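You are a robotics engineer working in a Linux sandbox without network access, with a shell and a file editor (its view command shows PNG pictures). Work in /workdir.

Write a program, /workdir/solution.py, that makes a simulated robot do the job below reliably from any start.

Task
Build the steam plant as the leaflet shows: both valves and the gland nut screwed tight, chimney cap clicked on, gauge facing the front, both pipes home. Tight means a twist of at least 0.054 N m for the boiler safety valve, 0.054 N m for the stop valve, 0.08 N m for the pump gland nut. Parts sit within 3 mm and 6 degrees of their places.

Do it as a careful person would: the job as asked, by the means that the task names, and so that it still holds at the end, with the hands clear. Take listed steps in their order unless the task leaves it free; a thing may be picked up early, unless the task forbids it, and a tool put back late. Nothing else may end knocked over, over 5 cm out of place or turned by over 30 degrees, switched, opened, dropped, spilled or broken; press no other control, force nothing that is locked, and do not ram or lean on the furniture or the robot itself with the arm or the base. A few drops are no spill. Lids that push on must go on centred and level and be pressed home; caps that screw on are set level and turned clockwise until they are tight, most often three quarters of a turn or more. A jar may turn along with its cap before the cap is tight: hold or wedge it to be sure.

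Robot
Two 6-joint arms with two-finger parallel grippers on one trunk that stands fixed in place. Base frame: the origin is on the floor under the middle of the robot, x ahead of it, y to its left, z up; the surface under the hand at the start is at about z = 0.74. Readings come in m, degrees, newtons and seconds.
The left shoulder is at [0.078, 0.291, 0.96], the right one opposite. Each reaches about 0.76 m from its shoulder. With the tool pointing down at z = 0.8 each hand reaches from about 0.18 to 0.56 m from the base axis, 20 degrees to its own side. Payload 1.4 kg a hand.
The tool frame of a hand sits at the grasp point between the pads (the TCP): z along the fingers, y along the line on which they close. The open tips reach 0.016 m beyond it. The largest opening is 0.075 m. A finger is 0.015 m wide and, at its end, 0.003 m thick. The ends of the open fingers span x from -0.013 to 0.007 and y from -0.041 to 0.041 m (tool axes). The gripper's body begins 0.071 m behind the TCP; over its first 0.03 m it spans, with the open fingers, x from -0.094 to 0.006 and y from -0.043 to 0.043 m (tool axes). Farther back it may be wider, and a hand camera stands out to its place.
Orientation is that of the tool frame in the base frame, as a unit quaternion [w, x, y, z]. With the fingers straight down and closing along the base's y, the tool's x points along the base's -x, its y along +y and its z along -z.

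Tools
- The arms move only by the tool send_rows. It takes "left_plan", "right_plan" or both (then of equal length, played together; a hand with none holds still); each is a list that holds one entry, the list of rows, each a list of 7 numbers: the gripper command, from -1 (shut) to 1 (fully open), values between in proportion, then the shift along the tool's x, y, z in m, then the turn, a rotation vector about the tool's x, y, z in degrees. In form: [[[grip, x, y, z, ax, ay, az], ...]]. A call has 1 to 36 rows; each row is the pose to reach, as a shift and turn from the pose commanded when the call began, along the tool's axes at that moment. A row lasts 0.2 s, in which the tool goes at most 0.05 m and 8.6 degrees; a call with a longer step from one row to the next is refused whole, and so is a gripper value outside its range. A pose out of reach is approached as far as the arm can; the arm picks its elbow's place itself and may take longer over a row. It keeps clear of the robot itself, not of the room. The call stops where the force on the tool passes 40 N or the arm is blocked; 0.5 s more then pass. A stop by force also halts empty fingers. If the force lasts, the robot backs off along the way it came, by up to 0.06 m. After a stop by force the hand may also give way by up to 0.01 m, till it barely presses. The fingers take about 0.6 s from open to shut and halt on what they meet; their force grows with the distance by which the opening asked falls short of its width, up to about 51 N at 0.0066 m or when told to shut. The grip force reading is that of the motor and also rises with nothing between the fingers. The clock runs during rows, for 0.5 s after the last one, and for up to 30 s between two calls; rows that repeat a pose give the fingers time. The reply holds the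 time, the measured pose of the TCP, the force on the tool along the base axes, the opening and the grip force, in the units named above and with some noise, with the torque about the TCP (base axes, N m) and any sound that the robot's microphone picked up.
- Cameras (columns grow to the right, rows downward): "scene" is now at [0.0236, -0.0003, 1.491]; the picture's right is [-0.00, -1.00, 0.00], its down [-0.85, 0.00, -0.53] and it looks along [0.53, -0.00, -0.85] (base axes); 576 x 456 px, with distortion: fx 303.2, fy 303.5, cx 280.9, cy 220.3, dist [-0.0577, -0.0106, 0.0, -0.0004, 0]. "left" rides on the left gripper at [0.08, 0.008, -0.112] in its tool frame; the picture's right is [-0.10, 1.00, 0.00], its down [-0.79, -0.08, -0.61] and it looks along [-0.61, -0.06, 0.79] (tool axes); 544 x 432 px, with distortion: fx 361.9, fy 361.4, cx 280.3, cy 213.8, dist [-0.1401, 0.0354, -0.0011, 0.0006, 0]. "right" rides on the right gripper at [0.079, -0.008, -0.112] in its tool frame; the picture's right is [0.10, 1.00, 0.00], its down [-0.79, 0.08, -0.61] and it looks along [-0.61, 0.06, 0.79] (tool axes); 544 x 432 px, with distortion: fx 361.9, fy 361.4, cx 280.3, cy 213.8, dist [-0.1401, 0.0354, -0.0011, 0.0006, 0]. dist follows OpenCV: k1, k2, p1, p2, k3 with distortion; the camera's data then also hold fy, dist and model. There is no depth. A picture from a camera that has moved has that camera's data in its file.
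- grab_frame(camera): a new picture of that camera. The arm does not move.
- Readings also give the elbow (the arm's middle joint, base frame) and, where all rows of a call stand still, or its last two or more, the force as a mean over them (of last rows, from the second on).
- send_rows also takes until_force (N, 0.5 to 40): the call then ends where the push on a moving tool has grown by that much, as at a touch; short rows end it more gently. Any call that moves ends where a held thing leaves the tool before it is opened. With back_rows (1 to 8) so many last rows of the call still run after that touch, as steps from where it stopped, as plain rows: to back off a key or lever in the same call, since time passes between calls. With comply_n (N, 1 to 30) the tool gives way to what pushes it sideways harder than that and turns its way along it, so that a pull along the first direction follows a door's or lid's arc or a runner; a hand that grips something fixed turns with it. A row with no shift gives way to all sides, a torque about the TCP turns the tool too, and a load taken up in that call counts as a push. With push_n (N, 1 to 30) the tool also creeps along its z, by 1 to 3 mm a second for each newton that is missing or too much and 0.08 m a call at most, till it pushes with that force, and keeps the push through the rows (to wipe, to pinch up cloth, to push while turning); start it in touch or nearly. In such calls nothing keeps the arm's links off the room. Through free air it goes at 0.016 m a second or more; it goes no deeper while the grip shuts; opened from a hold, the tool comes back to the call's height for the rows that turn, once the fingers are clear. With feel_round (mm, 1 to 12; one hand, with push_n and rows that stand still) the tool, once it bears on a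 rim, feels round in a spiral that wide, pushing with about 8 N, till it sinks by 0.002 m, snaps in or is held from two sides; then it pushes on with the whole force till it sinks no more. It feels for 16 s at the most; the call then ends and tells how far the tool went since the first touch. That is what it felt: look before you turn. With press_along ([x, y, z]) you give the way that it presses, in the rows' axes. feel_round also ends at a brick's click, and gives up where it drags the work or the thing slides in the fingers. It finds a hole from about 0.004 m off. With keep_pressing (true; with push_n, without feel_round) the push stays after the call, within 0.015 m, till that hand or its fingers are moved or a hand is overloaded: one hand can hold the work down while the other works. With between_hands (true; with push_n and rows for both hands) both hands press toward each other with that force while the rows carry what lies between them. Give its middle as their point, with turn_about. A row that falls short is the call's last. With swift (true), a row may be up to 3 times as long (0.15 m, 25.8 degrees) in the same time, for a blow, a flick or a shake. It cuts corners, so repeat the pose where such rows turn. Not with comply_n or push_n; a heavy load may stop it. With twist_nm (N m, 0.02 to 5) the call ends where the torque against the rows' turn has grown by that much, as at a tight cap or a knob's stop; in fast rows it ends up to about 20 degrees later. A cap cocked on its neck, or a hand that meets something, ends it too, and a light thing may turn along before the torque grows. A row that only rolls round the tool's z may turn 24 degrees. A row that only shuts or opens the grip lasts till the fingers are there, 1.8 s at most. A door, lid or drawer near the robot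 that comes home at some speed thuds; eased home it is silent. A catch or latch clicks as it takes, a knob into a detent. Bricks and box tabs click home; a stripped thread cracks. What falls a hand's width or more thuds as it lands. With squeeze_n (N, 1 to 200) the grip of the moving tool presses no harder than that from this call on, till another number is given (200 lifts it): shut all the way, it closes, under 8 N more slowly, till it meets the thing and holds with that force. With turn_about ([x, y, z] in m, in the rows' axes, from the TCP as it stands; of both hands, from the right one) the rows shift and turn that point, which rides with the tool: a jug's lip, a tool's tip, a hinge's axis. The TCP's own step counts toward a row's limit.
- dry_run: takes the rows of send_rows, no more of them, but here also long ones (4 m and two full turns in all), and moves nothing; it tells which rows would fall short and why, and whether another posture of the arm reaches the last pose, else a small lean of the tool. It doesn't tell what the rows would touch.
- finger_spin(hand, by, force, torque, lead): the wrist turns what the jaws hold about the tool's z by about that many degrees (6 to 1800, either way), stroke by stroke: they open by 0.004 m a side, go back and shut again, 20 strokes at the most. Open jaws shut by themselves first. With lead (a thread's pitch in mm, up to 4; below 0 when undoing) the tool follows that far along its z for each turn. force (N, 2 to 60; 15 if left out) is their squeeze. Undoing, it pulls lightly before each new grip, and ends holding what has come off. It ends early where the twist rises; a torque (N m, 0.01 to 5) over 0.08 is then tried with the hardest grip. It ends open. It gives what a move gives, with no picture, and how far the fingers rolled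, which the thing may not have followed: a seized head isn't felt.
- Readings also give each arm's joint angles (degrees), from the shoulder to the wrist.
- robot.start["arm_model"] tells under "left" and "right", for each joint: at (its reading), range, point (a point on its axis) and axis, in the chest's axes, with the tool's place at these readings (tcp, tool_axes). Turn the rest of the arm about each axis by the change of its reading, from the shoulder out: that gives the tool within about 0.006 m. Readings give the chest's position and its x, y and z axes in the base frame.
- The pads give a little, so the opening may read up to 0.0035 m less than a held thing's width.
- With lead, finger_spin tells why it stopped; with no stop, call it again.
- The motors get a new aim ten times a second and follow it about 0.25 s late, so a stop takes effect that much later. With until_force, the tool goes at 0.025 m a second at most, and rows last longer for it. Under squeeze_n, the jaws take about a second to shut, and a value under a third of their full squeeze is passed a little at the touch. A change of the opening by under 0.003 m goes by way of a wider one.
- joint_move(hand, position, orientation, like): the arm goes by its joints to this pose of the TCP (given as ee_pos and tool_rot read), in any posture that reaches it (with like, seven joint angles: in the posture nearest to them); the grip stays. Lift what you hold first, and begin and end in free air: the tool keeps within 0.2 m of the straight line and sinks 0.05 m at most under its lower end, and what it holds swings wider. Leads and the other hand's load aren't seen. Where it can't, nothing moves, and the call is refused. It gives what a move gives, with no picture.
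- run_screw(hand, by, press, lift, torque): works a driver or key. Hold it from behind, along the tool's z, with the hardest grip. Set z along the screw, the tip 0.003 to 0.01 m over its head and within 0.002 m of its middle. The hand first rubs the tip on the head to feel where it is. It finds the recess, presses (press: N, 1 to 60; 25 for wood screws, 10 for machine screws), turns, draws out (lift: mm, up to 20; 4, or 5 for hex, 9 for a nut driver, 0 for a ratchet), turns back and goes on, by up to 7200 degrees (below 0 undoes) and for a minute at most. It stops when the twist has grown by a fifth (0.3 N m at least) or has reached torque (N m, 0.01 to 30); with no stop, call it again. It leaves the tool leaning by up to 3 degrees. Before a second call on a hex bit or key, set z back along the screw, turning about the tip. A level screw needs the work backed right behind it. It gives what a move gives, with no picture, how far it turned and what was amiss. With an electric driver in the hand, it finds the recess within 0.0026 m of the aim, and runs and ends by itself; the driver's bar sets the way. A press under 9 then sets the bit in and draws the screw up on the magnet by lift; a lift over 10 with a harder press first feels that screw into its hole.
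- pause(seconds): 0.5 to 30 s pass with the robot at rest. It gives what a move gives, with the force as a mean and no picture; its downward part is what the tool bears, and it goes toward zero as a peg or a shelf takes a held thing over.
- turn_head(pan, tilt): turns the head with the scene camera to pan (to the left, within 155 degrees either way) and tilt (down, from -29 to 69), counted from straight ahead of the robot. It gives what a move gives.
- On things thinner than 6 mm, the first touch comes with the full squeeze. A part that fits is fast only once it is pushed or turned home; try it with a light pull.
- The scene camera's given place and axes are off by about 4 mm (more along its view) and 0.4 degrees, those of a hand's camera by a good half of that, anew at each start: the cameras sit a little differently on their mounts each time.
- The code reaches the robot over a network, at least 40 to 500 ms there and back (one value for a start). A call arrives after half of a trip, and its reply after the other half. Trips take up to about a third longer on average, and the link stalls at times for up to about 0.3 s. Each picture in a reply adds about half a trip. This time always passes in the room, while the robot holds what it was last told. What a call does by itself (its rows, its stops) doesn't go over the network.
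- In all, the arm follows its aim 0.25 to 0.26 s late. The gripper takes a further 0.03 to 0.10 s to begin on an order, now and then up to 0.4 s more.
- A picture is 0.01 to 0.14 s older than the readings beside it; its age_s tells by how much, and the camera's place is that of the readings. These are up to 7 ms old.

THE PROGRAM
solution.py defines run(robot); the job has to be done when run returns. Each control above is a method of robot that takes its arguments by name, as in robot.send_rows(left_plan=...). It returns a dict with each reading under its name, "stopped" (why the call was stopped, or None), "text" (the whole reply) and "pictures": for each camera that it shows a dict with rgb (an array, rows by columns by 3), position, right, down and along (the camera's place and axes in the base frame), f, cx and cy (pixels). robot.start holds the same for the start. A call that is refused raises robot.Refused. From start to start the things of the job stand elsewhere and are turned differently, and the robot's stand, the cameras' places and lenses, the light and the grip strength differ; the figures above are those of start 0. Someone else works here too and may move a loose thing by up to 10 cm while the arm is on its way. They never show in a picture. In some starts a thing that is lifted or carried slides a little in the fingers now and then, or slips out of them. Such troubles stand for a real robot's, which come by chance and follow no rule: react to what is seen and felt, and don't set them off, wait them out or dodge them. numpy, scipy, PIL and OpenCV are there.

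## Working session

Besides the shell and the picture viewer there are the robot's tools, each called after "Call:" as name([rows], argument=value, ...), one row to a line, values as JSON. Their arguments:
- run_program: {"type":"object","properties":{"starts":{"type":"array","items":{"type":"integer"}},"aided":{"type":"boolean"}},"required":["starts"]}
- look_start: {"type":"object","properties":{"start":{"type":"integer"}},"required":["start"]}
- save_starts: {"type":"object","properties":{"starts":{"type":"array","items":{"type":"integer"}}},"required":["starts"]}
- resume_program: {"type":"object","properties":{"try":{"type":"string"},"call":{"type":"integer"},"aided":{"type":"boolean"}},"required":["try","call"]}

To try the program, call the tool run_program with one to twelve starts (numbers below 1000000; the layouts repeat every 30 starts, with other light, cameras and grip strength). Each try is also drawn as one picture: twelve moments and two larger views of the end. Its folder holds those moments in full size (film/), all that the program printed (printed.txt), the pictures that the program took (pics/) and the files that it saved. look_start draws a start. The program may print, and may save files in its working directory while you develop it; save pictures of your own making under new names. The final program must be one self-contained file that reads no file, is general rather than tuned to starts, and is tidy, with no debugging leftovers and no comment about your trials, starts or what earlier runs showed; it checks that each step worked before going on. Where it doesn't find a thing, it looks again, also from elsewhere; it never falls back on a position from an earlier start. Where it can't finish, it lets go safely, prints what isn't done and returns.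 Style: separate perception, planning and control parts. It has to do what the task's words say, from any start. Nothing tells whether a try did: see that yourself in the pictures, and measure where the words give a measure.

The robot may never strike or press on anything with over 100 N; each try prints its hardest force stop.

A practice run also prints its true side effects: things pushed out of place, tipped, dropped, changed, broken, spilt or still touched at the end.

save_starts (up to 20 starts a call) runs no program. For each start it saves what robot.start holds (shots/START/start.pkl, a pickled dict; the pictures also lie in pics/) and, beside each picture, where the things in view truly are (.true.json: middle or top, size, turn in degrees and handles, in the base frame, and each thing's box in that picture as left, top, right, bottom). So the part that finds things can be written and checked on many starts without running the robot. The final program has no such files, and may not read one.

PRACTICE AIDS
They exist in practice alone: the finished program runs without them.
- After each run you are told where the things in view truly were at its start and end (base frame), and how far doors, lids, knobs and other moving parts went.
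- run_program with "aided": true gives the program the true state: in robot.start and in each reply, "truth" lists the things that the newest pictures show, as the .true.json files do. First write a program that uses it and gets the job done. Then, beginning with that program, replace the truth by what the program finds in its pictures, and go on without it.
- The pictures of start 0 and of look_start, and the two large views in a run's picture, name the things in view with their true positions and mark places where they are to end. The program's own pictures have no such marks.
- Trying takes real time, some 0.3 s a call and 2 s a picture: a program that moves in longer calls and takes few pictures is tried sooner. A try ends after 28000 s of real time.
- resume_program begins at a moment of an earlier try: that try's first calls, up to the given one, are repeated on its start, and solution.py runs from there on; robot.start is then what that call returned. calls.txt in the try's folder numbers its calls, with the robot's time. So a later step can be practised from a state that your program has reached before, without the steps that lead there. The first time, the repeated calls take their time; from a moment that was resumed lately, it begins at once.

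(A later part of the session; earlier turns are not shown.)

```bash
cd /workdir; mkdir -p dev; cat > dev/tab.py <<'E'
import json,glob,collections
T=collections.defaultdict(dict)
for s in range(40):
    for c in ['scene','left','right']:
        d=json.load(open(f'shots/{s}/pics/000_{c}.true.json'))
        for t in d['things']:
            T[t['name']][s]=t
for n,d in T.items():
    print('==',n)
    for s in sorted(d):
        t=d[s]
        if s<30 or (s-30) not in d: print(s,t['centre'],t['yaw'],t['tilt'],t['foot_top_z'], t['size'] if s==min(d) else '', {k:v for k,v in t.items() if k not in('name','centre','yaw','tilt','foot_top_z','size','box')} or '')
E
python3 dev/tab.py | sed 's/, / /g'
```

```text
== gas burner
0 [0.38 0.395 0.754] 16.0 18 [0.739 0.769] [0.034 0.034 0.018] 
1 [0.612 0.358 0.749] -67.0 0 [0.74 0.758]  
2 [0.313 -0.035 0.749] 10.0 0 [0.74 0.758]  
3 [0.312 0.079 0.749] -162.0 0 [0.74 0.758]  
4 [0.363 -0.043 0.749] -178.0 0 [0.74 0.758]  
5 [0.373 -0.068 0.754] 130.0 20 [0.738 0.771]  
6 [0.307 -0.096 0.749] -79.0 0 [0.74 0.758]  
7 [0.276 0.051 0.755] -173.0 23 [0.739 0.771]  
8 [0.33 0.363 0.756] 18.0 31 [0.738 0.775]  
9 [0.373 -0.049 0.758] -176.0 0 [0.749 0.767]  
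10 [0.367 0.407 0.753] 67.0 16 [0.739 0.768]  
11 [0.416 0.106 0.749] -89.0 0 [0.74 0.758]  
12 [0.577 0.196 0.758] 113.0 0 [0.749 0.767]  
13 [0.514 0.361 0.758] 115.0 0 [0.749 0.767]  
14 [0.374 0.28 0.758] 69.0 0 [0.749 0.767]  
15 [0.561 0.142 0.758] 30.0 0 [0.749 0.767]  
16 [0.267 -0.087 0.749] 163.0 0 [0.74 0.758]  
17 [0.652 0.336 0.753] -65.0 16 [0.738 0.768]  
18 [0.35 0.264 0.749] 149.0 0 [0.74 0.758]  
19 [0.7 0.276 0.754] -20.0 17 [0.739 0.769]  
20 [0.421 0.157 0.754] 7.0 18 [0.739 0.768]  
21 [0.533 0.404 0.758] 162.0 0 [0.749 0.767]  
22 [0.684 0.146 0.758] 120.0 0 [0.749 0.767]  
23 [0.312 0.115 0.749] 84.0 0 [0.74 0.758]  
24 [0.277 0.284 0.755] 106.0 25 [0.738 0.773]  
25 [0.273 0.233 0.754] -113.0 20 [0.738 0.77]  
26 [0.496 0.512 0.749] -13.0 0 [0.74 0.758]  
27 [0.261 0.357 0.749] 177.0 0 [0.74 0.758]  
28 [0.379 0.109 0.758] 95.0 0 [0.749 0.767]  
29 [0.512 0.514 0.749] 123.0 0 [0.74 0.758]  
== firebox
0 [0.475 0.369 0.775] -29.0 0 [0.749 0.801] [0.057 0.086 0.052] 
1 [0.415 0.308 0.775] 87.0 0 [0.749 0.801]  
2 [0.377 0.346 0.775] -163.0 0 [0.749 0.801]  
3 [0.602 0.362 0.766] 81.0 0 [0.74 0.792]  
4 [0.453 0.456 0.771] -76.0 10 [0.738 0.803]  
5 [0.454 0.358 0.772] 7.0 8 [0.74 0.803]  
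6 [0.431 0.449 0.766] 56.0 0 [0.74 0.792]  
7 [0.313 0.376 0.775] -5.0 0 [0.749 0.801]  
8 [0.628 0.442 0.775] 124.0 0 [0.749 0.801]  
9 [0.291 0.359 0.775] -121.0 0 [0.749 0.801]  
10 [0.611 0.609 0.766] 0.0 0 [0.74 0.792]  
11 [0.516 0.331 0.775] -161.0 0 [0.749 0.801]  
12 [0.406 0.513 0.766] 104.0 0 [0.74 0.792]  
13 [0.651 0.241 0.772] 3.0 14 [0.739 0.805]  
14 [0.382 0.377 0.775] -38.0 0 [0.749 0.801]  
15 [0.314 0.23 0.775] 60.0 0 [0.749 0.801]  
16 [0.342 0.346 0.773] -27.0 10 [0.738 0.807]  
17 [0.449 0.512 0.775] -33.0 0 [0.749 0.801]  
18 [0.669 0.271 0.775] -14.0 0 [0.749 0.801]  
19 [0.486 0.361 0.771] 42.0 8 [0.738 0.804]  
20 [0.451 0.361 0.771] -1.0 7 [0.74 0.802]  
21 [0.517 0.497 0.772] 30.0 10 [0.738 0.807]  
22 [0.6 0.468 0.771] 8.0 7 [0.74 0.802]  
23 [0.372 0.368 0.775] -35.0 0 [0.749 0.801]  
24 [0.329 0.446 0.772] 45.0 11 [0.737 0.808]  
25 [0.364 0.469 0.775] -116.0 0 [0.749 0.801]  
26 [0.373 0.267 0.775] -102.0 0 [0.749 0.801]  
27 [0.303 0.458 0.775] 1.0 0 [0.749 0.801]  
28 [0.308 0.544 0.773] -3.0 10 [0.74 0.806]  
29 [0.386 0.454 0.775] -131.0 0 [0.749 0.801]  
== upright boiler
0 [0.601 0.37 0.799] -64.0 0 [0.749 0.849] [0.072 0.086 0.1] 
1 [0.62 0.248 0.799] 12.0 0 [0.749 0.849]  
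2 [0.559 0.506 0.775] 172.0 90 [0.732 0.819]  
3 [0.619 0.254 0.799] 160.0 0 [0.749 0.849]  
4 [0.602 0.442 0.798] -3.0 11 [0.74 0.856]  
5 [0.679 0.297 0.799] 66.0 0 [0.749 0.849]  
6 [0.498 0.283 0.799] -82.0 0 [0.749 0.849]  
7 [0.414 0.352 0.799] 55.0 0 [0.749 0.849]  
8 [0.616 0.598 0.79] 4.0 0 [0.74 0.84]  
9 [0.482 0.337 0.799] 88.0 0 [0.749 0.849]  
10 [0.715 0.459 0.796] 136.0 11 [0.736 0.855]  
11 [0.635 0.349 0.799] 161.0 0 [0.749 0.849]  
12 [0.477 0.391 0.799] 115.0 0 [0.749 0.849]  
13 [0.39 0.457 0.794] 55.0 12 [0.734 0.854]  
14 [0.554 0.406 0.795] 73.0 11 [0.737 0.853]  
15 [0.459 0.312 0.799] 26.0 0 [0.749 0.849]  
16 [0.538 0.401 0.775] -178.0 90 [0.721 0.828]  
17 [0.621 0.543 0.797] -109.0 14 [0.737 0.858]  
18 [0.422 0.382 0.79] -119.0 0 [0.74 0.84]  
19 [0.422 0.205 0.799] -136.0 0 [0.749 0.849]  
20 [0.677 0.304 0.799] 172.0 0 [0.749 0.849]  
21 [0.654 0.551 0.775] -12.0 90 [0.722 0.828]  
22 [0.439 0.378 0.799] 123.0 0 [0.749 0.849]  
23 [0.518 0.41 0.794] -118.0 8 [0.739 0.85]  
24 [0.518 0.416 0.799] 175.0 0 [0.749 0.849]  
25 [0.558 0.443 0.799] 122.0 0 [0.749 0.849]  
26 [0.605 0.359 0.799] 176.0 0 [0.749 0.849]  
27 [0.489 0.468 0.799] 67.0 0 [0.749 0.849]  
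28 [0.526 0.515 0.799] -60.0 0 [0.749 0.849]  
29 [0.653 0.457 0.796] -3.0 13 [0.739 0.853]  
== tall chimney
0 [0.576 0.239 0.786] -175.0 0 [0.749 0.823] [0.019 0.019 0.074] 
1 [0.64 0.17 0.786] -95.0 0 [0.749 0.823]  
2 [0.605 0.282 0.786] 46.0 0 [0.749 0.823]  
3 [0.59 0.17 0.786] -95.0 0 [0.749 0.823]  
4 [0.64 0.27 0.786] -95.0 0 [0.749 0.823]  
5 [0.64 0.17 0.786] -95.0 0 [0.749 0.823]  
6 [0.59 0.22 0.786] -95.0 0 [0.749 0.823]  
7 [0.54 0.22 0.786] -95.0 0 [0.749 0.823]  
8 [0.59 0.37 0.786] -95.0 0 [0.749 0.823]  
9 [0.54 0.27 0.786] -95.0 0 [0.749 0.823]  
10 [0.626 0.376 0.786] 61.0 0 [0.749 0.823]  
11 [0.69 0.22 0.786] -95.0 0 [0.749 0.823]  
12 [0.548 0.272 0.786] 19.0 0 [0.749 0.823]  
13 [0.572 0.252 0.786] -38.0 0 [0.749 0.823]  
14 [0.59 0.22 0.786] -95.0 0 [0.749 0.823]  
15 [0.54 0.22 0.786] -95.0 0 [0.749 0.823]  
16 [0.54 0.17 0.786] -95.0 0 [0.749 0.823]  
17 [0.59 0.37 0.786] -95.0 0 [0.749 0.823]  
18 [0.64 0.17 0.786] -95.0 0 [0.749 0.823]  
19 [0.64 0.17 0.786] -95.0 0 [0.749 0.823]  
20 [0.69 0.17 0.786] -95.0 0 [0.749 0.823]  
21 [0.59 0.32 0.786] -95.0 0 [0.749 0.823]  
22 [0.64 0.27 0.786] -95.0 0 [0.749 0.823]  
23 [0.59 0.22 0.786] -95.0 0 [0.749 0.823]  
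24 [0.54 0.27 0.786] -95.0 0 [0.749 0.823]  
25 [0.54 0.32 0.786] -95.0 0 [0.749 0.823]  
26 [0.59 0.27 0.786] -95.0 0 [0.749 0.823]  
27 [0.55 0.313 0.786] 78.0 0 [0.749 0.823]  
28 [0.54 0.37 0.786] -95.0 0 [0.749 0.823]  
29 [0.577 0.331 0.786] 162.0 0 [0.749 0.823]  
== small boiler gauge
0 [0.385 0.085 0.779] -90.0 0 [0.752 0.807] [0.032 0.014 0.055] 
1 [0.448 0.019 0.776] 155.0 0 [0.749 0.804]  
2 [0.385 0.135 0.779] -90.0 0 [0.752 0.807]  
3 [0.403 0.071 0.756] -68.0 90 [0.749 0.763]  
4 [0.453 0.137 0.776] -21.0 0 [0.749 0.804]  
5 [0.435 0.035 0.779] -90.0 0 [0.752 0.807]  
6 [0.385 0.085 0.779] -90.0 0 [0.752 0.807]  
7 [0.335 0.085 0.779] -90.0 0 [0.752 0.807]  
8 [0.442 0.127 0.761] 97.0 71 [0.736 0.785]  
9 [0.335 0.135 0.779] -90.0 0 [0.752 0.807]  
10 [0.435 0.235 0.779] -90.0 0 [0.752 0.807]  
11 [0.485 0.085 0.779] -90.0 0 [0.752 0.807]  
12 [0.335 0.135 0.779] -90.0 0 [0.752 0.807]  
13 [0.385 0.135 0.779] -90.0 0 [0.752 0.807]  
14 [0.385 0.085 0.779] -90.0 0 [0.752 0.807]  
15 [0.357 0.042 0.756] 16.0 90 [0.749 0.763]  
16 [0.335 0.035 0.779] -90.0 0 [0.752 0.807]  
17 [0.385 0.235 0.779] -90.0 0 [0.752 0.807]  
18 [0.435 0.035 0.779] -90.0 0 [0.752 0.807]  
19 [0.435 0.035 0.779] -90.0 0 [0.752 0.807]  
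20 [0.503 0.047 0.776] 116.0 0 [0.749 0.804]  
21 [0.385 0.185 0.779] -90.0 0 [0.752 0.807]  
22 [0.448 0.119 0.776] -17.0 0 [0.749 0.804]  
23 [0.385 0.085 0.779] -90.0 0 [0.752 0.807]  
24 [0.335 0.135 0.779] -90.0 0 [0.752 0.807]  
25 [0.335 0.185 0.779] -90.0 0 [0.752 0.807]  
26 [0.385 0.135 0.779] -90.0 0 [0.752 0.807]  
27 [0.335 0.185 0.779] -90.0 0 [0.752 0.807]  
28 [0.335 0.235 0.779] -90.0 0 [0.752 0.807]  
29 [0.334 0.175 0.756] -77.0 110 [0.739 0.774]  
== feed pump
0 [0.562 -0.228 0.785] 144.0 0 [0.749 0.822] [0.054 0.052 0.073] 
1 [0.786 -0.255 0.776] -35.0 0 [0.74 0.813]  
2 [0.565 -0.117 0.785] -64.0 0 [0.749 0.822]  
3 [0.499 -0.213 0.785] 9.0 0 [0.749 0.822]  
4 [0.597 -0.268 0.785] -83.0 0 [0.749 0.822]  
5 [0.527 -0.411 0.782] 124.0 12 [0.738 0.825]  
6 [0.653 0.013 0.782] 104.0 14 [0.739 0.825]  
7 [0.603 0.058 0.782] 114.0 15 [0.738 0.826]  
8 [0.662 -0.099 0.781] -83.0 11 [0.739 0.822]  
9 [0.379 -0.414 0.776] -129.0 0 [0.74 0.813]  
10 [0.51 -0.124 0.785] 71.0 0 [0.749 0.822]  
11 [0.411 -0.228 0.781] -90.0 12 [0.74 0.822]  
12 [0.475 -0.235 0.785] -39.0 0 [0.749 0.822]  
13 [0.633 0.147 0.785] -84.0 0 [0.749 0.822]  
14 [0.42 -0.372 0.776] 32.0 0 [0.74 0.813]  
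15 [0.502 -0.182 0.785] -61.0 0 [0.749 0.822]  
16 [0.603 -0.007 0.782] 97.0 15 [0.739 0.825]  
17 [0.634 -0.145 0.785] -127.0 0 [0.749 0.822]  
18 [0.495 -0.424 0.776] 167.0 0 [0.74 0.813]  
19 [0.362 -0.073 0.781] 65.0 12 [0.738 0.824]  
20 [0.41 -0.065 0.781] -173.0 11 [0.74 0.823]  
21 [0.45 -0.086 0.785] -127.0 0 [0.749 0.822]  
22 [0.53 -0.241 0.785] 99.0 0 [0.749 0.822]  
23 [0.523 -0.399 0.776] 7.0 0 [0.74 0.813]  
24 [0.42 -0.367 0.776] 96.0 0 [0.74 0.813]  
25 [0.606 -0.156 0.782] -90.0 14 [0.74 0.823]  
26 [0.494 -0.212 0.785] 106.0 0 [0.749 0.822]  
27 [0.516 -0.332 0.776] 83.0 0 [0.74 0.813]  
28 [0.265 0.013 0.782] 100.0 13 [0.739 0.824]  
29 [0.65 0.02 0.783] 92.0 18 [0.74 0.826]  
== pump ram
0 [0.664 0.023 0.783] 2.0 0 [0.74 0.826] [0.024 0.024 0.086] 
1 [0.486 -0.263 0.758] 92.0 85 [0.74 0.776]  
2 [0.488 -0.251 0.758] -7.0 85 [0.74 0.776]  
3 [0.453 -0.276 0.758] -157.0 85 [0.74 0.776]  
4 [0.515 -0.205 0.758] 173.0 85 [0.74 0.776]  
7 [0.38 -0.189 0.758] 120.0 85 [0.74 0.776]  
8 [0.602 0.115 0.758] 20.0 85 [0.74 0.776]  
9 [0.291 -0.006 0.755] -52.0 95 [0.739 0.77]  
10 [0.361 0.072 0.783] 58.0 0 [0.74 0.826]  
11 [0.602 -0.287 0.758] 75.0 85 [0.74 0.776]  
12 [0.28 0.025 0.754] 145.0 78 [0.728 0.779]  
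13 [0.631 -0.195 0.754] 86.0 94 [0.739 0.77]  
14 [0.413 -0.252 0.758] -28.0 85 [0.74 0.776]  
15 [0.603 -0.066 0.783] -149.0 0 [0.74 0.826]  
16 [0.411 -0.21 0.758] -83.0 85 [0.74 0.776]  
17 [0.6 0.042 0.758] -5.0 85 [0.74 0.776]  
18 [0.373 -0.087 0.783] -7.0 0 [0.74 0.826]  
19 [0.669 -0.259 0.754] 104.0 90 [0.74 0.768]  
20 [0.555 -0.292 0.758] -43.0 85 [0.74 0.776]  
21 [0.455 -0.186 0.758] -61.0 85 [0.74 0.776]  
22 [0.47 -0.022 0.758] 28.0 85 [0.74 0.776]  
23 [0.397 -0.136 0.758] 89.0 85 [0.74 0.776]  
24 [0.603 0.032 0.749] 6.0 85 [0.731 0.767]  
25 [0.293 -0.13 0.755] -72.0 95 [0.739 0.77]  
26 [0.645 -0.17 0.783] -52.0 0 [0.74 0.826]  
27 [0.394 -0.255 0.783] 170.0 0 [0.74 0.826]  
28 [0.255 -0.119 0.783] -34.0 0 [0.74 0.826]  
29 [0.6 -0.154 0.758] 148.0 85 [0.74 0.776]  
36 [0.566 -0.379 0.783] 76.0 0 [0.74 0.826]  
== copper feed tank
0 [0.589 -0.338 0.78] 82.0 0 [0.749 0.811] [0.065 0.078 0.062] 
1 [0.569 -0.349 0.78] -1.0 0 [0.749 0.811]  
2 [0.601 -0.253 0.78] -45.0 0 [0.749 0.811]  
3 [0.654 -0.344 0.777] -130.0 15 [0.734 0.82]  
4 [0.694 -0.25 0.779] 89.0 12 [0.74 0.818]  
5 [0.517 -0.251 0.78] 64.0 0 [0.749 0.811]  
6 [0.477 -0.2 0.78] 2.0 0 [0.749 0.811]  
8 [0.487 -0.246 0.771] -93.0 0 [0.74 0.802]  
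9 [0.419 -0.211 0.78] 3.0 0 [0.749 0.811]  
10 [0.666 -0.066 0.78] -64.0 0 [0.749 0.811]  
11 [0.616 -0.186 0.78] -99.0 0 [0.749 0.811]  
12 [0.645 -0.252 0.771] 20.0 0 [0.74 0.802]  
13 [0.562 -0.273 0.78] -18.0 0 [0.749 0.811]  
14 [0.569 -0.376 0.775] -176.0 11 [0.735 0.815]  
15 [0.578 -0.279 0.78] -178.0 0 [0.749 0.811]  
16 [0.57 -0.383 0.78] 180.0 0 [0.749 0.811]  
17 [0.375 -0.117 0.78] -84.0 0 [0.749 0.811]  
18 [0.674 -0.466 0.771] 14.0 0 [0.74 0.802]  
19 [0.575 -0.291 0.78] 69.0 0 [0.749 0.811]  
20 [0.677 -0.406 0.777] 75.0 13 [0.738 0.816]  
21 [0.589 -0.221 0.78] 42.0 0 [0.749 0.811]  
22 [0.53 -0.137 0.78] 21.0 0 [0.749 0.811]  
23 [0.631 -0.332 0.78] 39.0 0 [0.749 0.811]  
24 [0.543 -0.322 0.771] -39.0 0 [0.74 0.802]  
25 [0.398 -0.334 0.771] 165.0 0 [0.74 0.802]  
26 [0.597 -0.321 0.775] 141.0 11 [0.735 0.815]  
27 [0.42 -0.181 0.78] 172.0 0 [0.749 0.811]  
28 [0.597 -0.182 0.778] 179.0 14 [0.74 0.816]  
29 [0.605 -0.269 0.776] 156.0 12 [0.735 0.816]  
37 [0.544 -0.334 0.78] -140.0 0 [0.749 0.811]  
== water strainer
0 [0.306 0.066 0.762] -92.0 0 [0.74 0.784] [0.018 0.018 0.044] 
1 [0.358 -0.299 0.749] 91.0 90 [0.736 0.761]  
2 [0.309 -0.136 0.762] -9.0 0 [0.74 0.784]  
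3 [0.452 -0.37 0.771] 115.0 0 [0.749 0.793]  
4 [0.387 -0.343 0.762] -11.0 0 [0.74 0.784]  
5 [0.418 -0.3 0.771] 59.0 0 [0.749 0.793]  
6 [0.497 -0.308 0.771] -107.0 0 [0.749 0.793]  
7 [0.351 -0.372 0.762] 155.0 0 [0.74 0.784]  
8 [0.451 -0.134 0.771] 66.0 0 [0.749 0.793]  
9 [0.408 -0.339 0.762] 23.0 0 [0.74 0.784]  
10 [0.615 -0.217 0.762] 16.0 0 [0.74 0.784]  
11 [0.514 -0.278 0.771] 160.0 0 [0.749 0.793]  
12 [0.459 -0.324 0.762] -83.0 0 [0.74 0.784]  
13 [0.55 -0.185 0.771] 142.0 0 [0.749 0.793]  
15 [0.427 -0.316 0.771] 177.0 0 [0.749 0.793]  
16 [0.568 -0.108 0.771] 104.0 0 [0.749 0.793]  
17 [0.612 -0.065 0.771] -71.0 0 [0.749 0.793]  
18 [0.507 -0.326 0.771] -14.0 0 [0.749 0.793]  
19 [0.511 -0.415 0.762] 173.0 0 [0.74 0.784]  
20 [0.444 -0.006 0.771] 14.0 0 [0.749 0.793]  
21 [0.308 0.003 0.749] -91.0 90 [0.739 0.759]  
22 [0.36 -0.32 0.762] -37.0 0 [0.74 0.784]  
23 [0.578 -0.207 0.771] 104.0 0 [0.749 0.793]  
24 [0.549 -0.002 0.771] -53.0 0 [0.749 0.793]  
25 [0.549 -0.266 0.762] 167.0 0 [0.74 0.784]  
26 [0.592 -0.217 0.771] 84.0 0 [0.749 0.793]  
27 [0.289 -0.308 0.762] -22.0 0 [0.74 0.784]  
28 [0.611 0.088 0.749] -87.0 90 [0.737 0.761]  
29 [0.314 -0.056 0.762] 175.0 0 [0.74 0.784]  
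== feed tank lid
0 [0.503 -0.418 0.753] -87.0 0 [0.74 0.767] [0.05 0.05 0.027] 
1 [0.479 -0.42 0.753] 23.0 0 [0.74 0.767]  
2 [0.425 -0.285 0.762] -42.0 0 [0.749 0.776]  
3 [0.533 -0.369 0.762] 142.0 0 [0.749 0.776]  
4 [0.364 -0.185 0.758] 71.0 14 [0.737 0.778]  
5 [0.38 -0.397 0.76] 55.0 24 [0.736 0.784]  
6 [0.645 -0.124 0.76] -68.0 21 [0.735 0.784]  
7 [0.276 -0.36 0.754] -54.0 3 [0.739 0.77]  
8 [0.35 -0.223 0.753] -122.0 0 [0.74 0.767]  
9 [0.266 -0.226 0.758] 49.0 14 [0.736 0.78]  
10 [0.422 -0.123 0.762] 7.0 0 [0.749 0.776]  
11 [0.466 -0.37 0.753] 6.0 0 [0.74 0.767]  
12 [0.324 -0.298 0.76] -107.0 24 [0.735 0.785]  
13 [0.422 -0.274 0.762] 102.0 0 [0.749 0.776]  
14 [0.325 -0.259 0.76] -178.0 20 [0.738 0.781]  
15 [0.272 -0.335 0.759] -48.0 18 [0.735 0.783]  
16 [0.372 -0.481 0.753] 97.0 0 [0.74 0.767]  
17 [0.419 -0.223 0.753] 68.0 0 [0.74 0.767]  
18 [0.508 -0.238 0.762] -156.0 0 [0.749 0.776]  
19 [0.37 -0.242 0.759] -69.0 16 [0.736 0.781]  
20 [0.521 -0.398 0.76] -152.0 24 [0.734 0.787]  
21 [0.328 -0.227 0.761] 128.0 26 [0.733 0.788]  
22 [0.362 -0.218 0.754] 152.0 3 [0.739 0.77]  
23 [0.406 -0.41 0.753] -25.0 0 [0.74 0.767]  
24 [0.299 -0.379 0.753] 143.0 0 [0.74 0.767]  
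25 [0.27 -0.267 0.753] 169.0 0 [0.74 0.767]  
26 [0.337 -0.18 0.762] 0.0 0 [0.749 0.776]  
27 [0.278 -0.155 0.761] -116.0 26 [0.734 0.788]  
28 [0.453 -0.132 0.762] -115.0 0 [0.749 0.776]  
29 [0.316 0.085 0.758] -5.0 14 [0.738 0.778]  
== wide copper pipe
0 [0.385 0.005 0.782] -90.0 0 [0.752 0.813] [0.061 0.011 0.061] 
1 [0.435 -0.045 0.782] -90.0 0 [0.752 0.813]  
2 [0.385 0.055 0.782] -90.0 0 [0.752 0.813]  
3 [0.385 -0.045 0.782] -90.0 0 [0.752 0.813]  
4 [0.435 0.055 0.782] -90.0 0 [0.752 0.813]  
5 [0.435 -0.045 0.782] -90.0 0 [0.752 0.813]  
6 [0.385 0.005 0.782] -90.0 0 [0.752 0.813]  
7 [0.335 0.005 0.782] -90.0 0 [0.752 0.813]  
8 [0.385 0.155 0.782] -90.0 0 [0.752 0.813]  
9 [0.335 0.055 0.782] -90.0 0 [0.752 0.813]  
10 [0.435 0.155 0.782] -90.0 0 [0.752 0.813]  
11 [0.485 0.005 0.782] -90.0 0 [0.752 0.813]  
12 [0.335 0.055 0.782] -90.0 0 [0.752 0.813]  
13 [0.385 0.055 0.782] -90.0 0 [0.752 0.813]  
14 [0.385 0.005 0.782] -90.0 0 [0.752 0.813]  
15 [0.335 0.005 0.782] -90.0 0 [0.752 0.813]  
16 [0.335 -0.045 0.782] -90.0 0 [0.752 0.813]  
17 [0.385 0.155 0.782] -90.0 0 [0.752 0.813]  
18 [0.435 -0.045 0.782] -90.0 0 [0.752 0.813]  
19 [0.435 -0.045 0.782] -90.0 0 [0.752 0.813]  
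20 [0.485 -0.045 0.782] -90.0 0 [0.752 0.813]  
21 [0.385 0.105 0.782] -90.0 0 [0.752 0.813]  
22 [0.435 0.055 0.782] -90.0 0 [0.752 0.813]  
23 [0.385 0.005 0.782] -90.0 0 [0.752 0.813]  
24 [0.335 0.055 0.782] -90.0 0 [0.752 0.813]  
25 [0.335 0.105 0.782] -90.0 0 [0.752 0.813]  
26 [0.385 0.055 0.782] -90.0 0 [0.752 0.813]  
27 [0.335 0.105 0.782] -90.0 0 [0.752 0.813]  
28 [0.335 0.155 0.782] -90.0 0 [0.752 0.813]  
29 [0.385 0.105 0.782] -90.0 0 [0.752 0.813]  
== narrow copper pipe
0 [0.385 -0.09 0.776] -90.0 0 [0.752 0.801] [0.047 0.011 0.049] 
1 [0.435 -0.14 0.776] -90.0 0 [0.752 0.801]  
2 [0.385 -0.04 0.776] -90.0 0 [0.752 0.801]  
3 [0.385 -0.14 0.776] -90.0 0 [0.752 0.801]  
4 [0.435 -0.04 0.776] -90.0 0 [0.752 0.801]  
5 [0.435 -0.14 0.776] -90.0 0 [0.752 0.801]  
6 [0.385 -0.09 0.776] -90.0 0 [0.752 0.801]  
7 [0.335 -0.09 0.776] -90.0 0 [0.752 0.801]  
8 [0.385 0.06 0.776] -90.0 0 [0.752 0.801]  
9 [0.335 -0.04 0.776] -90.0 0 [0.752 0.801]  
10 [0.435 0.06 0.776] -90.0 0 [0.752 0.801]  
11 [0.485 -0.09 0.776] -90.0 0 [0.752 0.801]  
12 [0.335 -0.04 0.776] -90.0 0 [0.752 0.801]  
13 [0.385 -0.04 0.776] -90.0 0 [0.752 0.801]  
14 [0.385 -0.09 0.776] -90.0 0 [0.752 0.801]  
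15 [0.335 -0.09 0.776] -90.0 0 [0.752 0.801]  
16 [0.335 -0.14 0.776] -90.0 0 [0.752 0.801]  
17 [0.385 0.06 0.776] -90.0 0 [0.752 0.801]  
18 [0.435 -0.14 0.776] -90.0 0 [0.752 0.801]  
19 [0.435 -0.14 0.776] -90.0 0 [0.752 0.801]  
20 [0.485 -0.14 0.776] -90.0 0 [0.752 0.801]  
21 [0.385 0.01 0.776] -90.0 0 [0.752 0.801]  
22 [0.435 -0.04 0.776] -90.0 0 [0.752 0.801]  
23 [0.385 -0.09 0.776] -90.0 0 [0.752 0.801]  
24 [0.335 -0.04 0.776] -90.0 0 [0.752 0.801]  
25 [0.335 0.01 0.776] -90.0 0 [0.752 0.801]  
26 [0.385 -0.04 0.776] -90.0 0 [0.752 0.801]  
27 [0.335 0.01 0.776] -90.0 0 [0.752 0.801]  
28 [0.335 0.06 0.776] -90.0 0 [0.752 0.801]  
29 [0.385 0.01 0.776] -90.0 0 [0.752 0.801]  
== boiler safety valve
0 [0.455 0.22 0.767] -90.0 0 [0.752 0.783] [0.017 0.016 0.031] 
1 [0.527 0.145 0.757] 44.0 90 [0.745 0.768]  
2 [0.466 0.302 0.757] -13.0 90 [0.745 0.769]  
3 [0.463 0.19 0.764] 172.0 0 [0.749 0.78]  
4 [0.51 0.237 0.757] 12.0 90 [0.748 0.766]  
5 [0.505 0.17 0.767] -90.0 0 [0.752 0.783]  
6 [0.455 0.22 0.767] -90.0 0 [0.752 0.783]  
7 [0.405 0.22 0.767] -90.0 0 [0.752 0.783]  
8 [0.455 0.37 0.767] -90.0 0 [0.752 0.783]  
9 [0.405 0.27 0.767] -90.0 0 [0.752 0.783]  
10 [0.505 0.37 0.767] -90.0 0 [0.752 0.783]  
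11 [0.555 0.22 0.767] -90.0 0 [0.752 0.783]  
12 [0.405 0.27 0.767] -90.0 0 [0.752 0.783]  
13 [0.455 0.27 0.767] -90.0 0 [0.752 0.783]  
14 [0.455 0.22 0.767] -90.0 0 [0.752 0.783]  
15 [0.405 0.22 0.767] -90.0 0 [0.752 0.783]  
16 [0.405 0.17 0.767] -90.0 0 [0.752 0.783]  
17 [0.429 0.393 0.757] -134.0 90 [0.745 0.768]  
18 [0.505 0.17 0.767] -90.0 0 [0.752 0.783]  
19 [0.505 0.17 0.767] -90.0 0 [0.752 0.783]  
20 [0.555 0.17 0.767] -90.0 0 [0.752 0.783]  
21 [0.455 0.32 0.767] -90.0 0 [0.752 0.783]  
22 [0.505 0.27 0.767] -90.0 0 [0.752 0.783]  
23 [0.455 0.22 0.767] -90.0 0 [0.752 0.783]  
24 [0.416 0.304 0.757] 179.0 90 [0.745 0.769]  
25 [0.395 0.355 0.757] -168.0 90 [0.745 0.768]  
26 [0.455 0.27 0.767] -90.0 0 [0.752 0.783]  
27 [0.405 0.32 0.767] -90.0 0 [0.752 0.783]  
28 [0.405 0.37 0.767] -90.0 0 [0.752 0.783]  
29 [0.455 0.32 0.767] -90.0 0 [0.752 0.783]  
== stop valve
0 [0.534 0.24 0.763] 108.0 0 [0.749 0.778] [0.016 0.016 0.029] 
1 [0.57 0.17 0.763] -90.0 0 [0.749 0.778]  
2 [0.52 0.27 0.763] -90.0 0 [0.749 0.778]  
3 [0.52 0.17 0.763] -90.0 0 [0.749 0.778]  
4 [0.57 0.27 0.763] -90.0 0 [0.749 0.778]  
5 [0.589 0.152 0.763] -25.0 0 [0.749 0.778]  
6 [0.52 0.22 0.763] -90.0 0 [0.749 0.778]  
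7 [0.47 0.22 0.763] -90.0 0 [0.749 0.778]  
8 [0.504 0.37 0.763] 111.0 0 [0.749 0.778]  
9 [0.482 0.251 0.763] 37.0 0 [0.749 0.778]  
10 [0.57 0.37 0.763] -90.0 0 [0.749 0.778]  
11 [0.637 0.236 0.763] -52.0 0 [0.749 0.778]  
12 [0.47 0.27 0.763] -90.0 0 [0.749 0.778]  
13 [0.52 0.27 0.763] -90.0 0 [0.749 0.778]  
14 [0.52 0.22 0.763] -90.0 0 [0.749 0.778]  
15 [0.46 0.21 0.763] -14.0 0 [0.749 0.778]  
16 [0.468 0.185 0.763] 95.0 0 [0.749 0.778]  
17 [0.52 0.37 0.763] -90.0 0 [0.749 0.778]  
18 [0.576 0.184 0.763] -123.0 0 [0.749 0.778]  
19 [0.57 0.17 0.763] -90.0 0 [0.749 0.778]  
20 [0.606 0.18 0.763] -6.0 0 [0.749 0.778]  
21 [0.538 0.331 0.763] -176.0 0 [0.749 0.778]  
22 [0.57 0.27 0.763] -90.0 0 [0.749 0.778]  
23 [0.517 0.236 0.763] 126.0 0 [0.749 0.778]  
24 [0.47 0.27 0.763] -90.0 0 [0.749 0.778]  
25 [0.47 0.32 0.763] -90.0 0 [0.749 0.778]  
26 [0.518 0.281 0.763] -61.0 0 [0.749 0.778]  
27 [0.47 0.32 0.763] -90.0 0 [0.749 0.778]  
28 [0.457 0.378 0.763] -7.0 0 [0.749 0.778]  
29 [0.52 0.32 0.763] -90.0 0 [0.749 0.778]  
== copper chimney cap
0 [0.385 0.15 0.757] -90.0 0 [0.749 0.765] [0.028 0.028 0.016] 
1 [0.449 0.085 0.757] -134.0 0 [0.749 0.765]  
2 [0.372 0.201 0.757] -169.0 0 [0.749 0.765]  
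3 [0.382 0.102 0.757] -90.0 0 [0.749 0.765]  
4 [0.435 0.2 0.757] -90.0 0 [0.749 0.765]  
5 [0.421 0.088 0.757] 19.0 0 [0.749 0.765]  
6 [0.385 0.139 0.757] -179.0 0 [0.749 0.765]  
7 [0.351 0.157 0.757] -157.0 0 [0.749 0.765]  
8 [0.385 0.3 0.757] -90.0 0 [0.749 0.765]  
9 [0.335 0.2 0.757] -90.0 0 [0.749 0.765]  
10 [0.435 0.3 0.757] -90.0 0 [0.749 0.765]  
11 [0.485 0.15 0.757] -90.0 0 [0.749 0.765]  
12 [0.333 0.212 0.757] 39.0 0 [0.749 0.765]  
13 [0.385 0.2 0.757] -90.0 0 [0.749 0.765]  
14 [0.4 0.143 0.757] 95.0 0 [0.749 0.765]  
15 [0.331 0.13 0.757] -98.0 0 [0.749 0.765]  
16 [0.335 0.1 0.757] -90.0 0 [0.749 0.765]  
17 [0.385 0.3 0.757] -90.0 0 [0.749 0.765]  
18 [0.418 0.105 0.757] -99.0 0 [0.749 0.765]  
19 [0.435 0.1 0.757] -90.0 0 [0.749 0.765]  
20 [0.485 0.1 0.757] -90.0 0 [0.749 0.765]  
21 [0.399 0.268 0.757] 87.0 0 [0.749 0.765]  
22 [0.435 0.2 0.757] -90.0 0 [0.749 0.765]  
23 [0.385 0.15 0.757] -90.0 0 [0.749 0.765]  
24 [0.335 0.2 0.757] -90.0 0 [0.749 0.765]  
25 [0.343 0.264 0.757] -116.0 0 [0.749 0.765]  
26 [0.385 0.2 0.757] -90.0 0 [0.749 0.765]  
27 [0.335 0.25 0.757] -90.0 0 [0.749 0.765]  
28 [0.335 0.3 0.757] -90.0 0 [0.749 0.765]  
29 [0.385 0.25 0.757] -90.0 0 [0.749 0.765]  
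== pump gland nut
0 [0.38 -0.175 0.757] -90.0 0 [0.749 0.765] [0.024 0.024 0.016] 
1 [0.43 -0.225 0.757] -90.0 0 [0.749 0.765]  
2 [0.386 -0.136 0.757] -76.0 0 [0.749 0.765]  
3 [0.38 -0.225 0.757] -90.0 0 [0.749 0.765]  
4 [0.43 -0.125 0.757] -90.0 0 [0.749 0.765]  
5 [0.43 -0.225 0.757] -90.0 0 [0.749 0.765]  
6 [0.361 -0.182 0.757] -31.0 0 [0.749 0.765]  
7 [0.326 -0.164 0.757] -171.0 0 [0.749 0.765]  
8 [0.368 -0.037 0.757] -92.0 0 [0.749 0.765]  
9 [0.346 -0.121 0.757] 129.0 0 [0.749 0.765]  
10 [0.46 -0.007 0.757] 99.0 0 [0.749 0.765]  
11 [0.48 -0.175 0.757] -90.0 0 [0.749 0.765]  
12 [0.33 -0.125 0.757] -90.0 0 [0.749 0.765]  
13 [0.38 -0.125 0.757] -90.0 0 [0.749 0.765]  
14 [0.38 -0.175 0.757] -90.0 0 [0.749 0.765]  
15 [0.345 -0.194 0.757] -128.0 0 [0.749 0.765]  
16 [0.33 -0.225 0.757] -90.0 0 [0.749 0.765]  
17 [0.392 -0.045 0.757] 44.0 0 [0.749 0.765]  
18 [0.432 -0.209 0.757] 22.0 0 [0.749 0.765]  
19 [0.452 -0.225 0.757] -100.0 0 [0.749 0.765]  
20 [0.48 -0.225 0.757] -90.0 0 [0.749 0.765]  
21 [0.38 -0.075 0.757] -90.0 0 [0.749 0.765]  
22 [0.456 -0.137 0.757] 121.0 0 [0.749 0.765]  
23 [0.38 -0.175 0.757] -90.0 0 [0.749 0.765]  
24 [0.314 -0.139 0.757] 40.0 0 [0.749 0.765]  
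25 [0.33 -0.075 0.757] -90.0 0 [0.749 0.765]  
26 [0.361 -0.11 0.757] 110.0 0 [0.749 0.765]  
27 [0.353 -0.07 0.757] -31.0 0 [0.749 0.765]  
28 [0.33 -0.025 0.757] -90.0 0 [0.749 0.765]  
29 [0.368 -0.065 0.757] -138.0 0 [0.749 0.765]  
== steam plant board
5 [0.535 -0.03 0.757] -90.0 0 [0.74 0.775] [0.72 0.3 0.035] 
6 [0.485 0.02 0.757] -90.0 0 [0.74 0.775]  
7 [0.435 0.02 0.757] -90.0 0 [0.74 0.775]  
14 [0.485 0.02 0.757] -90.0 0 [0.74 0.775]  
33 [0.485 -0.03 0.757] -90.0 0 [0.74 0.775]  
```

```bash
cd /workdir; python3 -c "
import cv2,numpy as np
for k in range(3):
    ims=[]
    for s in range(k*12,k*12+12):
        im=cv2.imread(f'shots/{s}/pics/000_scene.png')[30:330,60:520].copy()
        cv2.putText(im,str(s),(5,20),0,0.7,(255,0,0),2)
        ims.append(im)
    cv2.imwrite(f'/tmp/m{k}.png',np.vstack([np.hstack(ims[i*3:i*3+3]) for i in range(4)]))
"
```

```text
(no output)
```

View /tmp/m0.png

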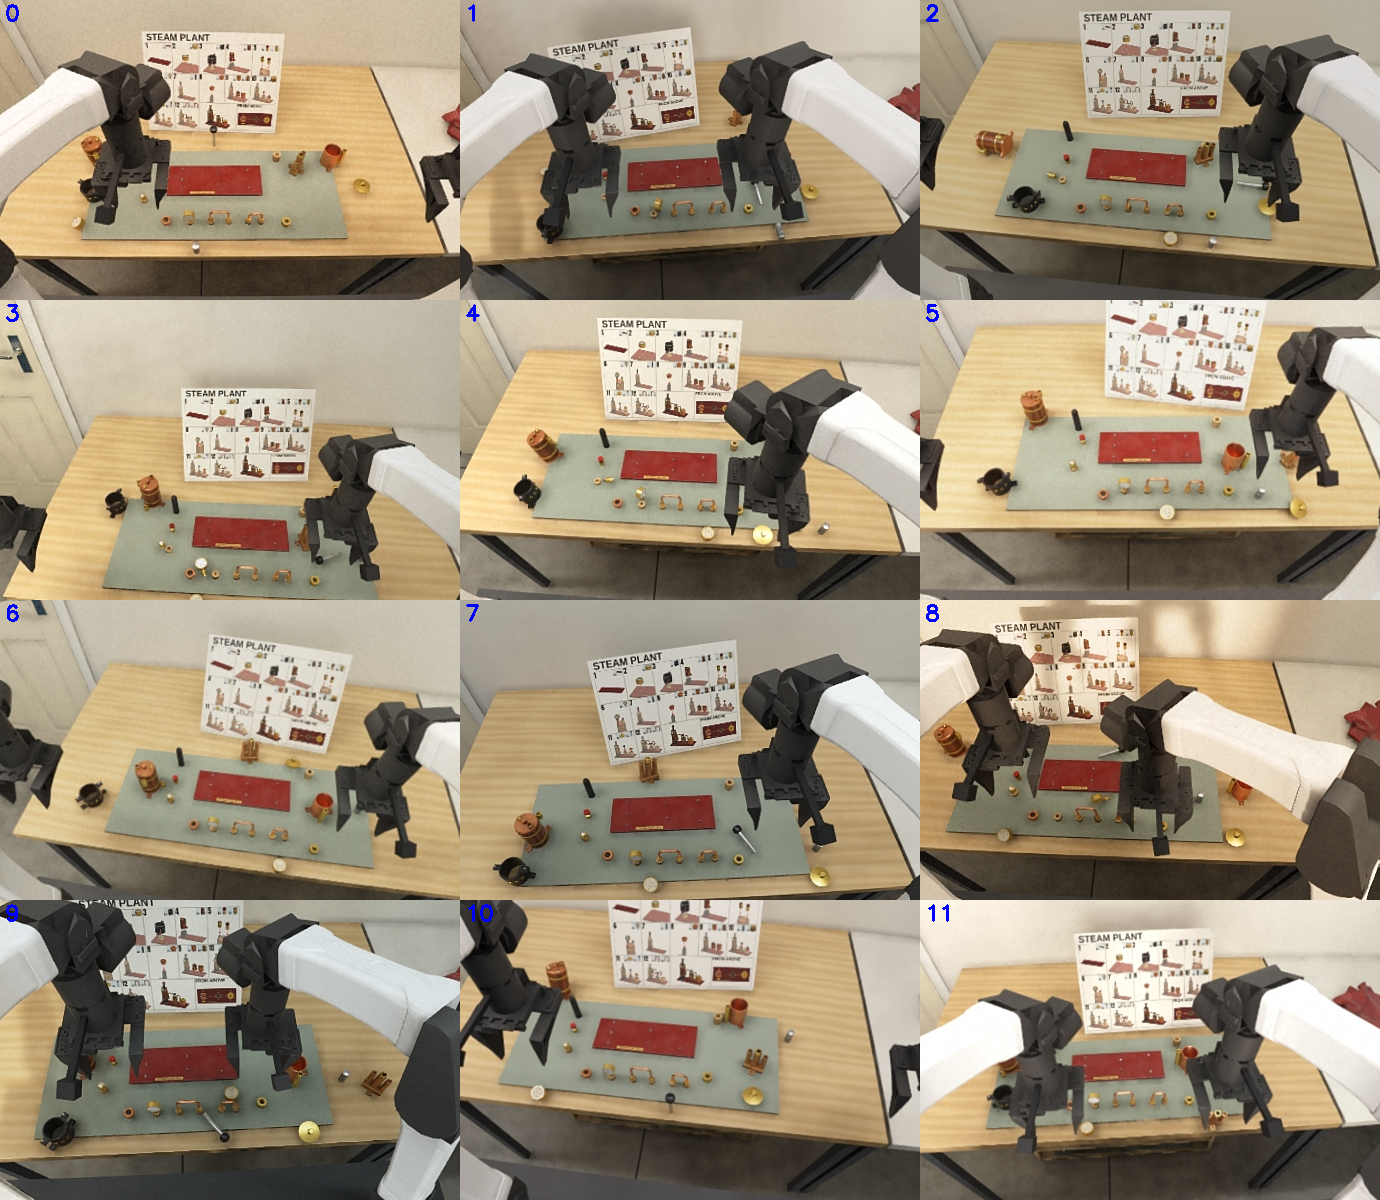

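```bash
cd /workdir; cat > solution.py <<'E'
import numpy as np, time, os, sys, pickle
from scipy.spatial.transform import Rotation as Rot
def R_of(q): return Rot.from_quat([q[1],q[2],q[3],q[0]]).as_matrix()
def q_of(R):
    q=Rot.from_matrix(R).as_quat(); return [float(q[3]),float(q[0]),float(q[1]),float(q[2])]
DOWN=np.diag([-1.,1,-1])
def run(robot):
    print(os.getcwd(), os.listdir('.'), os.cpu_count(), sys.version, os.path.exists('/workdir/dev'))
    print([a for a in dir(robot) if not a.startswith('__')])
    def T(name,**k):
        t=time.time()
        try: r=getattr(robot,name)(**k)
        except robot.Refused as e:
            print(name,'REFUSED',e); return None
        print('---',name,round(time.time()-t,2),list(r.get('pictures',{}).keys()), [k for k in r.keys()])
        print(r['text'])
        return r
    print(robot.start['truth'])
    for pitch,p in [(30,[0.45,0.06,1.02]),(45,[0.55,0.1,0.97]),(45,[0.55,-0.02,0.97])]:
        R=Rot.from_euler('y',-pitch,degrees=True).as_matrix()@DOWN
        T('joint_move',hand='left',position=p,orientation=q_of(R))
        T('grab_frame',camera='left')
    T('send_rows',left_plan=[[[1,0,0,-0.02,0,0,0]]])
    T('dry_run',left_plan=[[[1,0,0,0.5,0,0,0]]])
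    T('pause',seconds=0.5)
    T('turn_head',pan=0,tilt=45)
E
```

```text
(no output)
```

Call:
run_program(starts=[0], aided=true)

```text
start 0: the program ran to its end; ended at 9 s after 10 calls; force stops 0; side effects: none; picture: runs/004_start0/film.png
truly, at the start (base frame, m): gas burner middle [0.38, 0.395, 0.754], turned 16.0 degrees; firebox middle [0.475, 0.369, 0.775], turned -29.0 degrees; upright boiler middle [0.601, 0.37, 0.799], turned -64.0 degrees; tall chimney middle [0.576, 0.239, 0.786], turned -175.0 degrees; small boiler gauge middle [0.385, 0.085, 0.779], turned -90.0 degrees; feed pump middle [0.562, -0.228, 0.785], turned 144.0 degrees; pump ram middle [0.664, 0.023, 0.783], turned 2.0 degrees; copper feed tank middle [0.589, -0.338, 0.78], turned 82.0 degrees; water strainer middle [0.306, 0.066, 0.762], turned -92.0 degrees; feed tank lid middle [0.503, -0.418, 0.753], turned -87.0 degrees; wide copper pipe middle [0.385, 0.005, 0.782], turned -90.0 degrees; narrow copper pipe middle [0.385, -0.09, 0.776], turned -90.0 degrees; boiler safety valve middle [0.455, 0.22, 0.767], turned -90.0 degrees; stop valve middle [0.534, 0.24, 0.763], turned 108.0 degrees; copper chimney cap middle [0.385, 0.15, 0.757], turned -90.0 degrees; pump gland nut middle [0.38, -0.175, 0.757], turned -90.0 degrees
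truly, at the end (base frame, m): upright boiler middle [0.601, 0.37, 0.799], turned -64.0 degrees; small boiler gauge middle [0.385, 0.085, 0.779], turned -90.0 degrees; feed pump middle [0.562, -0.228, 0.785], turned 144.0 degrees; pump ram middle [0.664, 0.023, 0.783], turned 2.0 degrees; copper feed tank middle [0.589, -0.338, 0.78], turned 82.0 degrees; water strainer middle [0.306, 0.066, 0.762], turned -92.0 degrees; feed tank lid middle [0.503, -0.418, 0.753], turned -87.0 degrees; wide copper pipe middle [0.385, 0.005, 0.782], turned -90.0 degrees; narrow copper pipe middle [0.385, -0.09, 0.776], turned -90.0 degrees; copper chimney cap middle [0.385, 0.15, 0.757], turned -90.0 degrees; pump gland nut middle [0.38, -0.175, 0.757], turned -90.0 degrees; plant bedplate middle [0.52, 0.02, 0.756], turned -90.0 degrees; steam plant board middle [0.485, 0.02, 0.757], turned -90.0 degrees; leaflet middle [0.818, 0.027, 0.873], turned -93.0 degrees
arm is stretched; short by 0.407 m and 0.0 degrees; no clear posture reaches the last pose from here)
--- pause 0.55 [] ['stopped', 'text', 't', 'left_ee_pos', 'left_tool_rot', 'left_contact_force', 'left_mean force', 'left_torque', 'left_finger_gap', 'left_grip_force', 'left_joint angles', 'left_elbow', 'right_ee_pos', 'right_tool_rot', 'right_contact_force', 'right_mean force', 'right_torque', 'right_finger_gap', 'right_grip_force', 'right_joint angles', 'right_elbow', 'chest position', 'chest axes', 'head pan, tilt', 'truth', 'pictures']
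t: 7.1
left_ee_pos: [0.5387, -0.0205, 0.9794]
left_tool_rot: [0.38, 0.001, 0.925, 0.0]
left_contact_force: [2.1, -1.1, 0.4]
left_mean force: [2.24, -1.49, 0.6]
left_torque: [-0.06, 0.01, -0.04]
left_finger_gap: 0.075
left_grip_force: 0.1
left_joint angles: [39.3, 47.5, 0.0, 45.0, 49.9, 116.5, 30.1]
left_elbow: [0.2259, 0.1641, 1.1381]
right_ee_pos: [0.2754, -0.444, 0.9901]
right_tool_rot: [0.001, 0.001, 1.0, -0.007]
right_contact_force: [-0.4, -0.9, 0.4]
right_mean force: [0.06, -0.25, -0.25]
right_torque: [0.01, -0.01, -0.02]
right_finger_gap: 0.075
right_grip_force: 0.1
right_joint angles: [-28.6, 4.9, 0.0, 97.2, 77.4, 90.7, -28.6]
right_elbow: [0.097, -0.32, 1.223]
chest position: [-0.0001, -0.0001, 0.96]
chest axes: [[1.0, 0.0, 0.0], [0.0, 1.0, 0.0], [0.0, 0.0, 1.0]]
head pan, tilt: [-0.3, 57.9]
--- turn_head 0.52 [] ['stopped', 'text', 't', 'left_ee_pos', 'left_tool_rot', 'left_contact_force', 'left_torque', 'left_finger_gap', 'left_grip_force', 'left_joint angles', 'left_elbow', 'right_ee_pos', 'right_tool_rot', 'right_contact_force', 'right_torque', 'right_finger_gap', 'right_grip_force', 'right_joint angles', 'right_elbow', 'chest position', 'chest axes', 'head pan, tilt', 'truth', 'pictures']
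t: 8.5
left_ee_pos: [0.5386, -0.0205, 0.9794]
left_tool_rot: [0.38, 0.001, 0.925, 0.0]
left_contact_force: [3.7, -2.2, 1.1]
left_torque: [0.01, 0.02, -0.02]
left_finger_gap: 0.075
left_grip_force: 0.1
left_joint angles: [39.3, 47.5, 0.0, 45.1, 49.9, 116.5, 30.1]
left_elbow: [0.2259, 0.1641, 1.1381]
right_ee_pos: [0.2754, -0.444, 0.9901]
right_tool_rot: [0.001, 0.001, 1.0, -0.007]
right_contact_force: [0.3, -0.8, -0.2]
right_torque: [-0.01, 0.0, 0.03]
right_finger_gap: 0.075
right_grip_force: 0.1
right_joint angles: [-28.6, 4.9, 0.0, 97.2, 77.4, 90.7, -28.6]
right_elbow: [0.097, -0.32, 1.223]
chest position: [-0.0001, -0.0001, 0.96]
chest axes: [[1.0, 0.0, 0.0], [0.0, 1.0, 0.0], [0.0, 0.0, 1.0]]
head pan, tilt: [0.0, 45.1]
```

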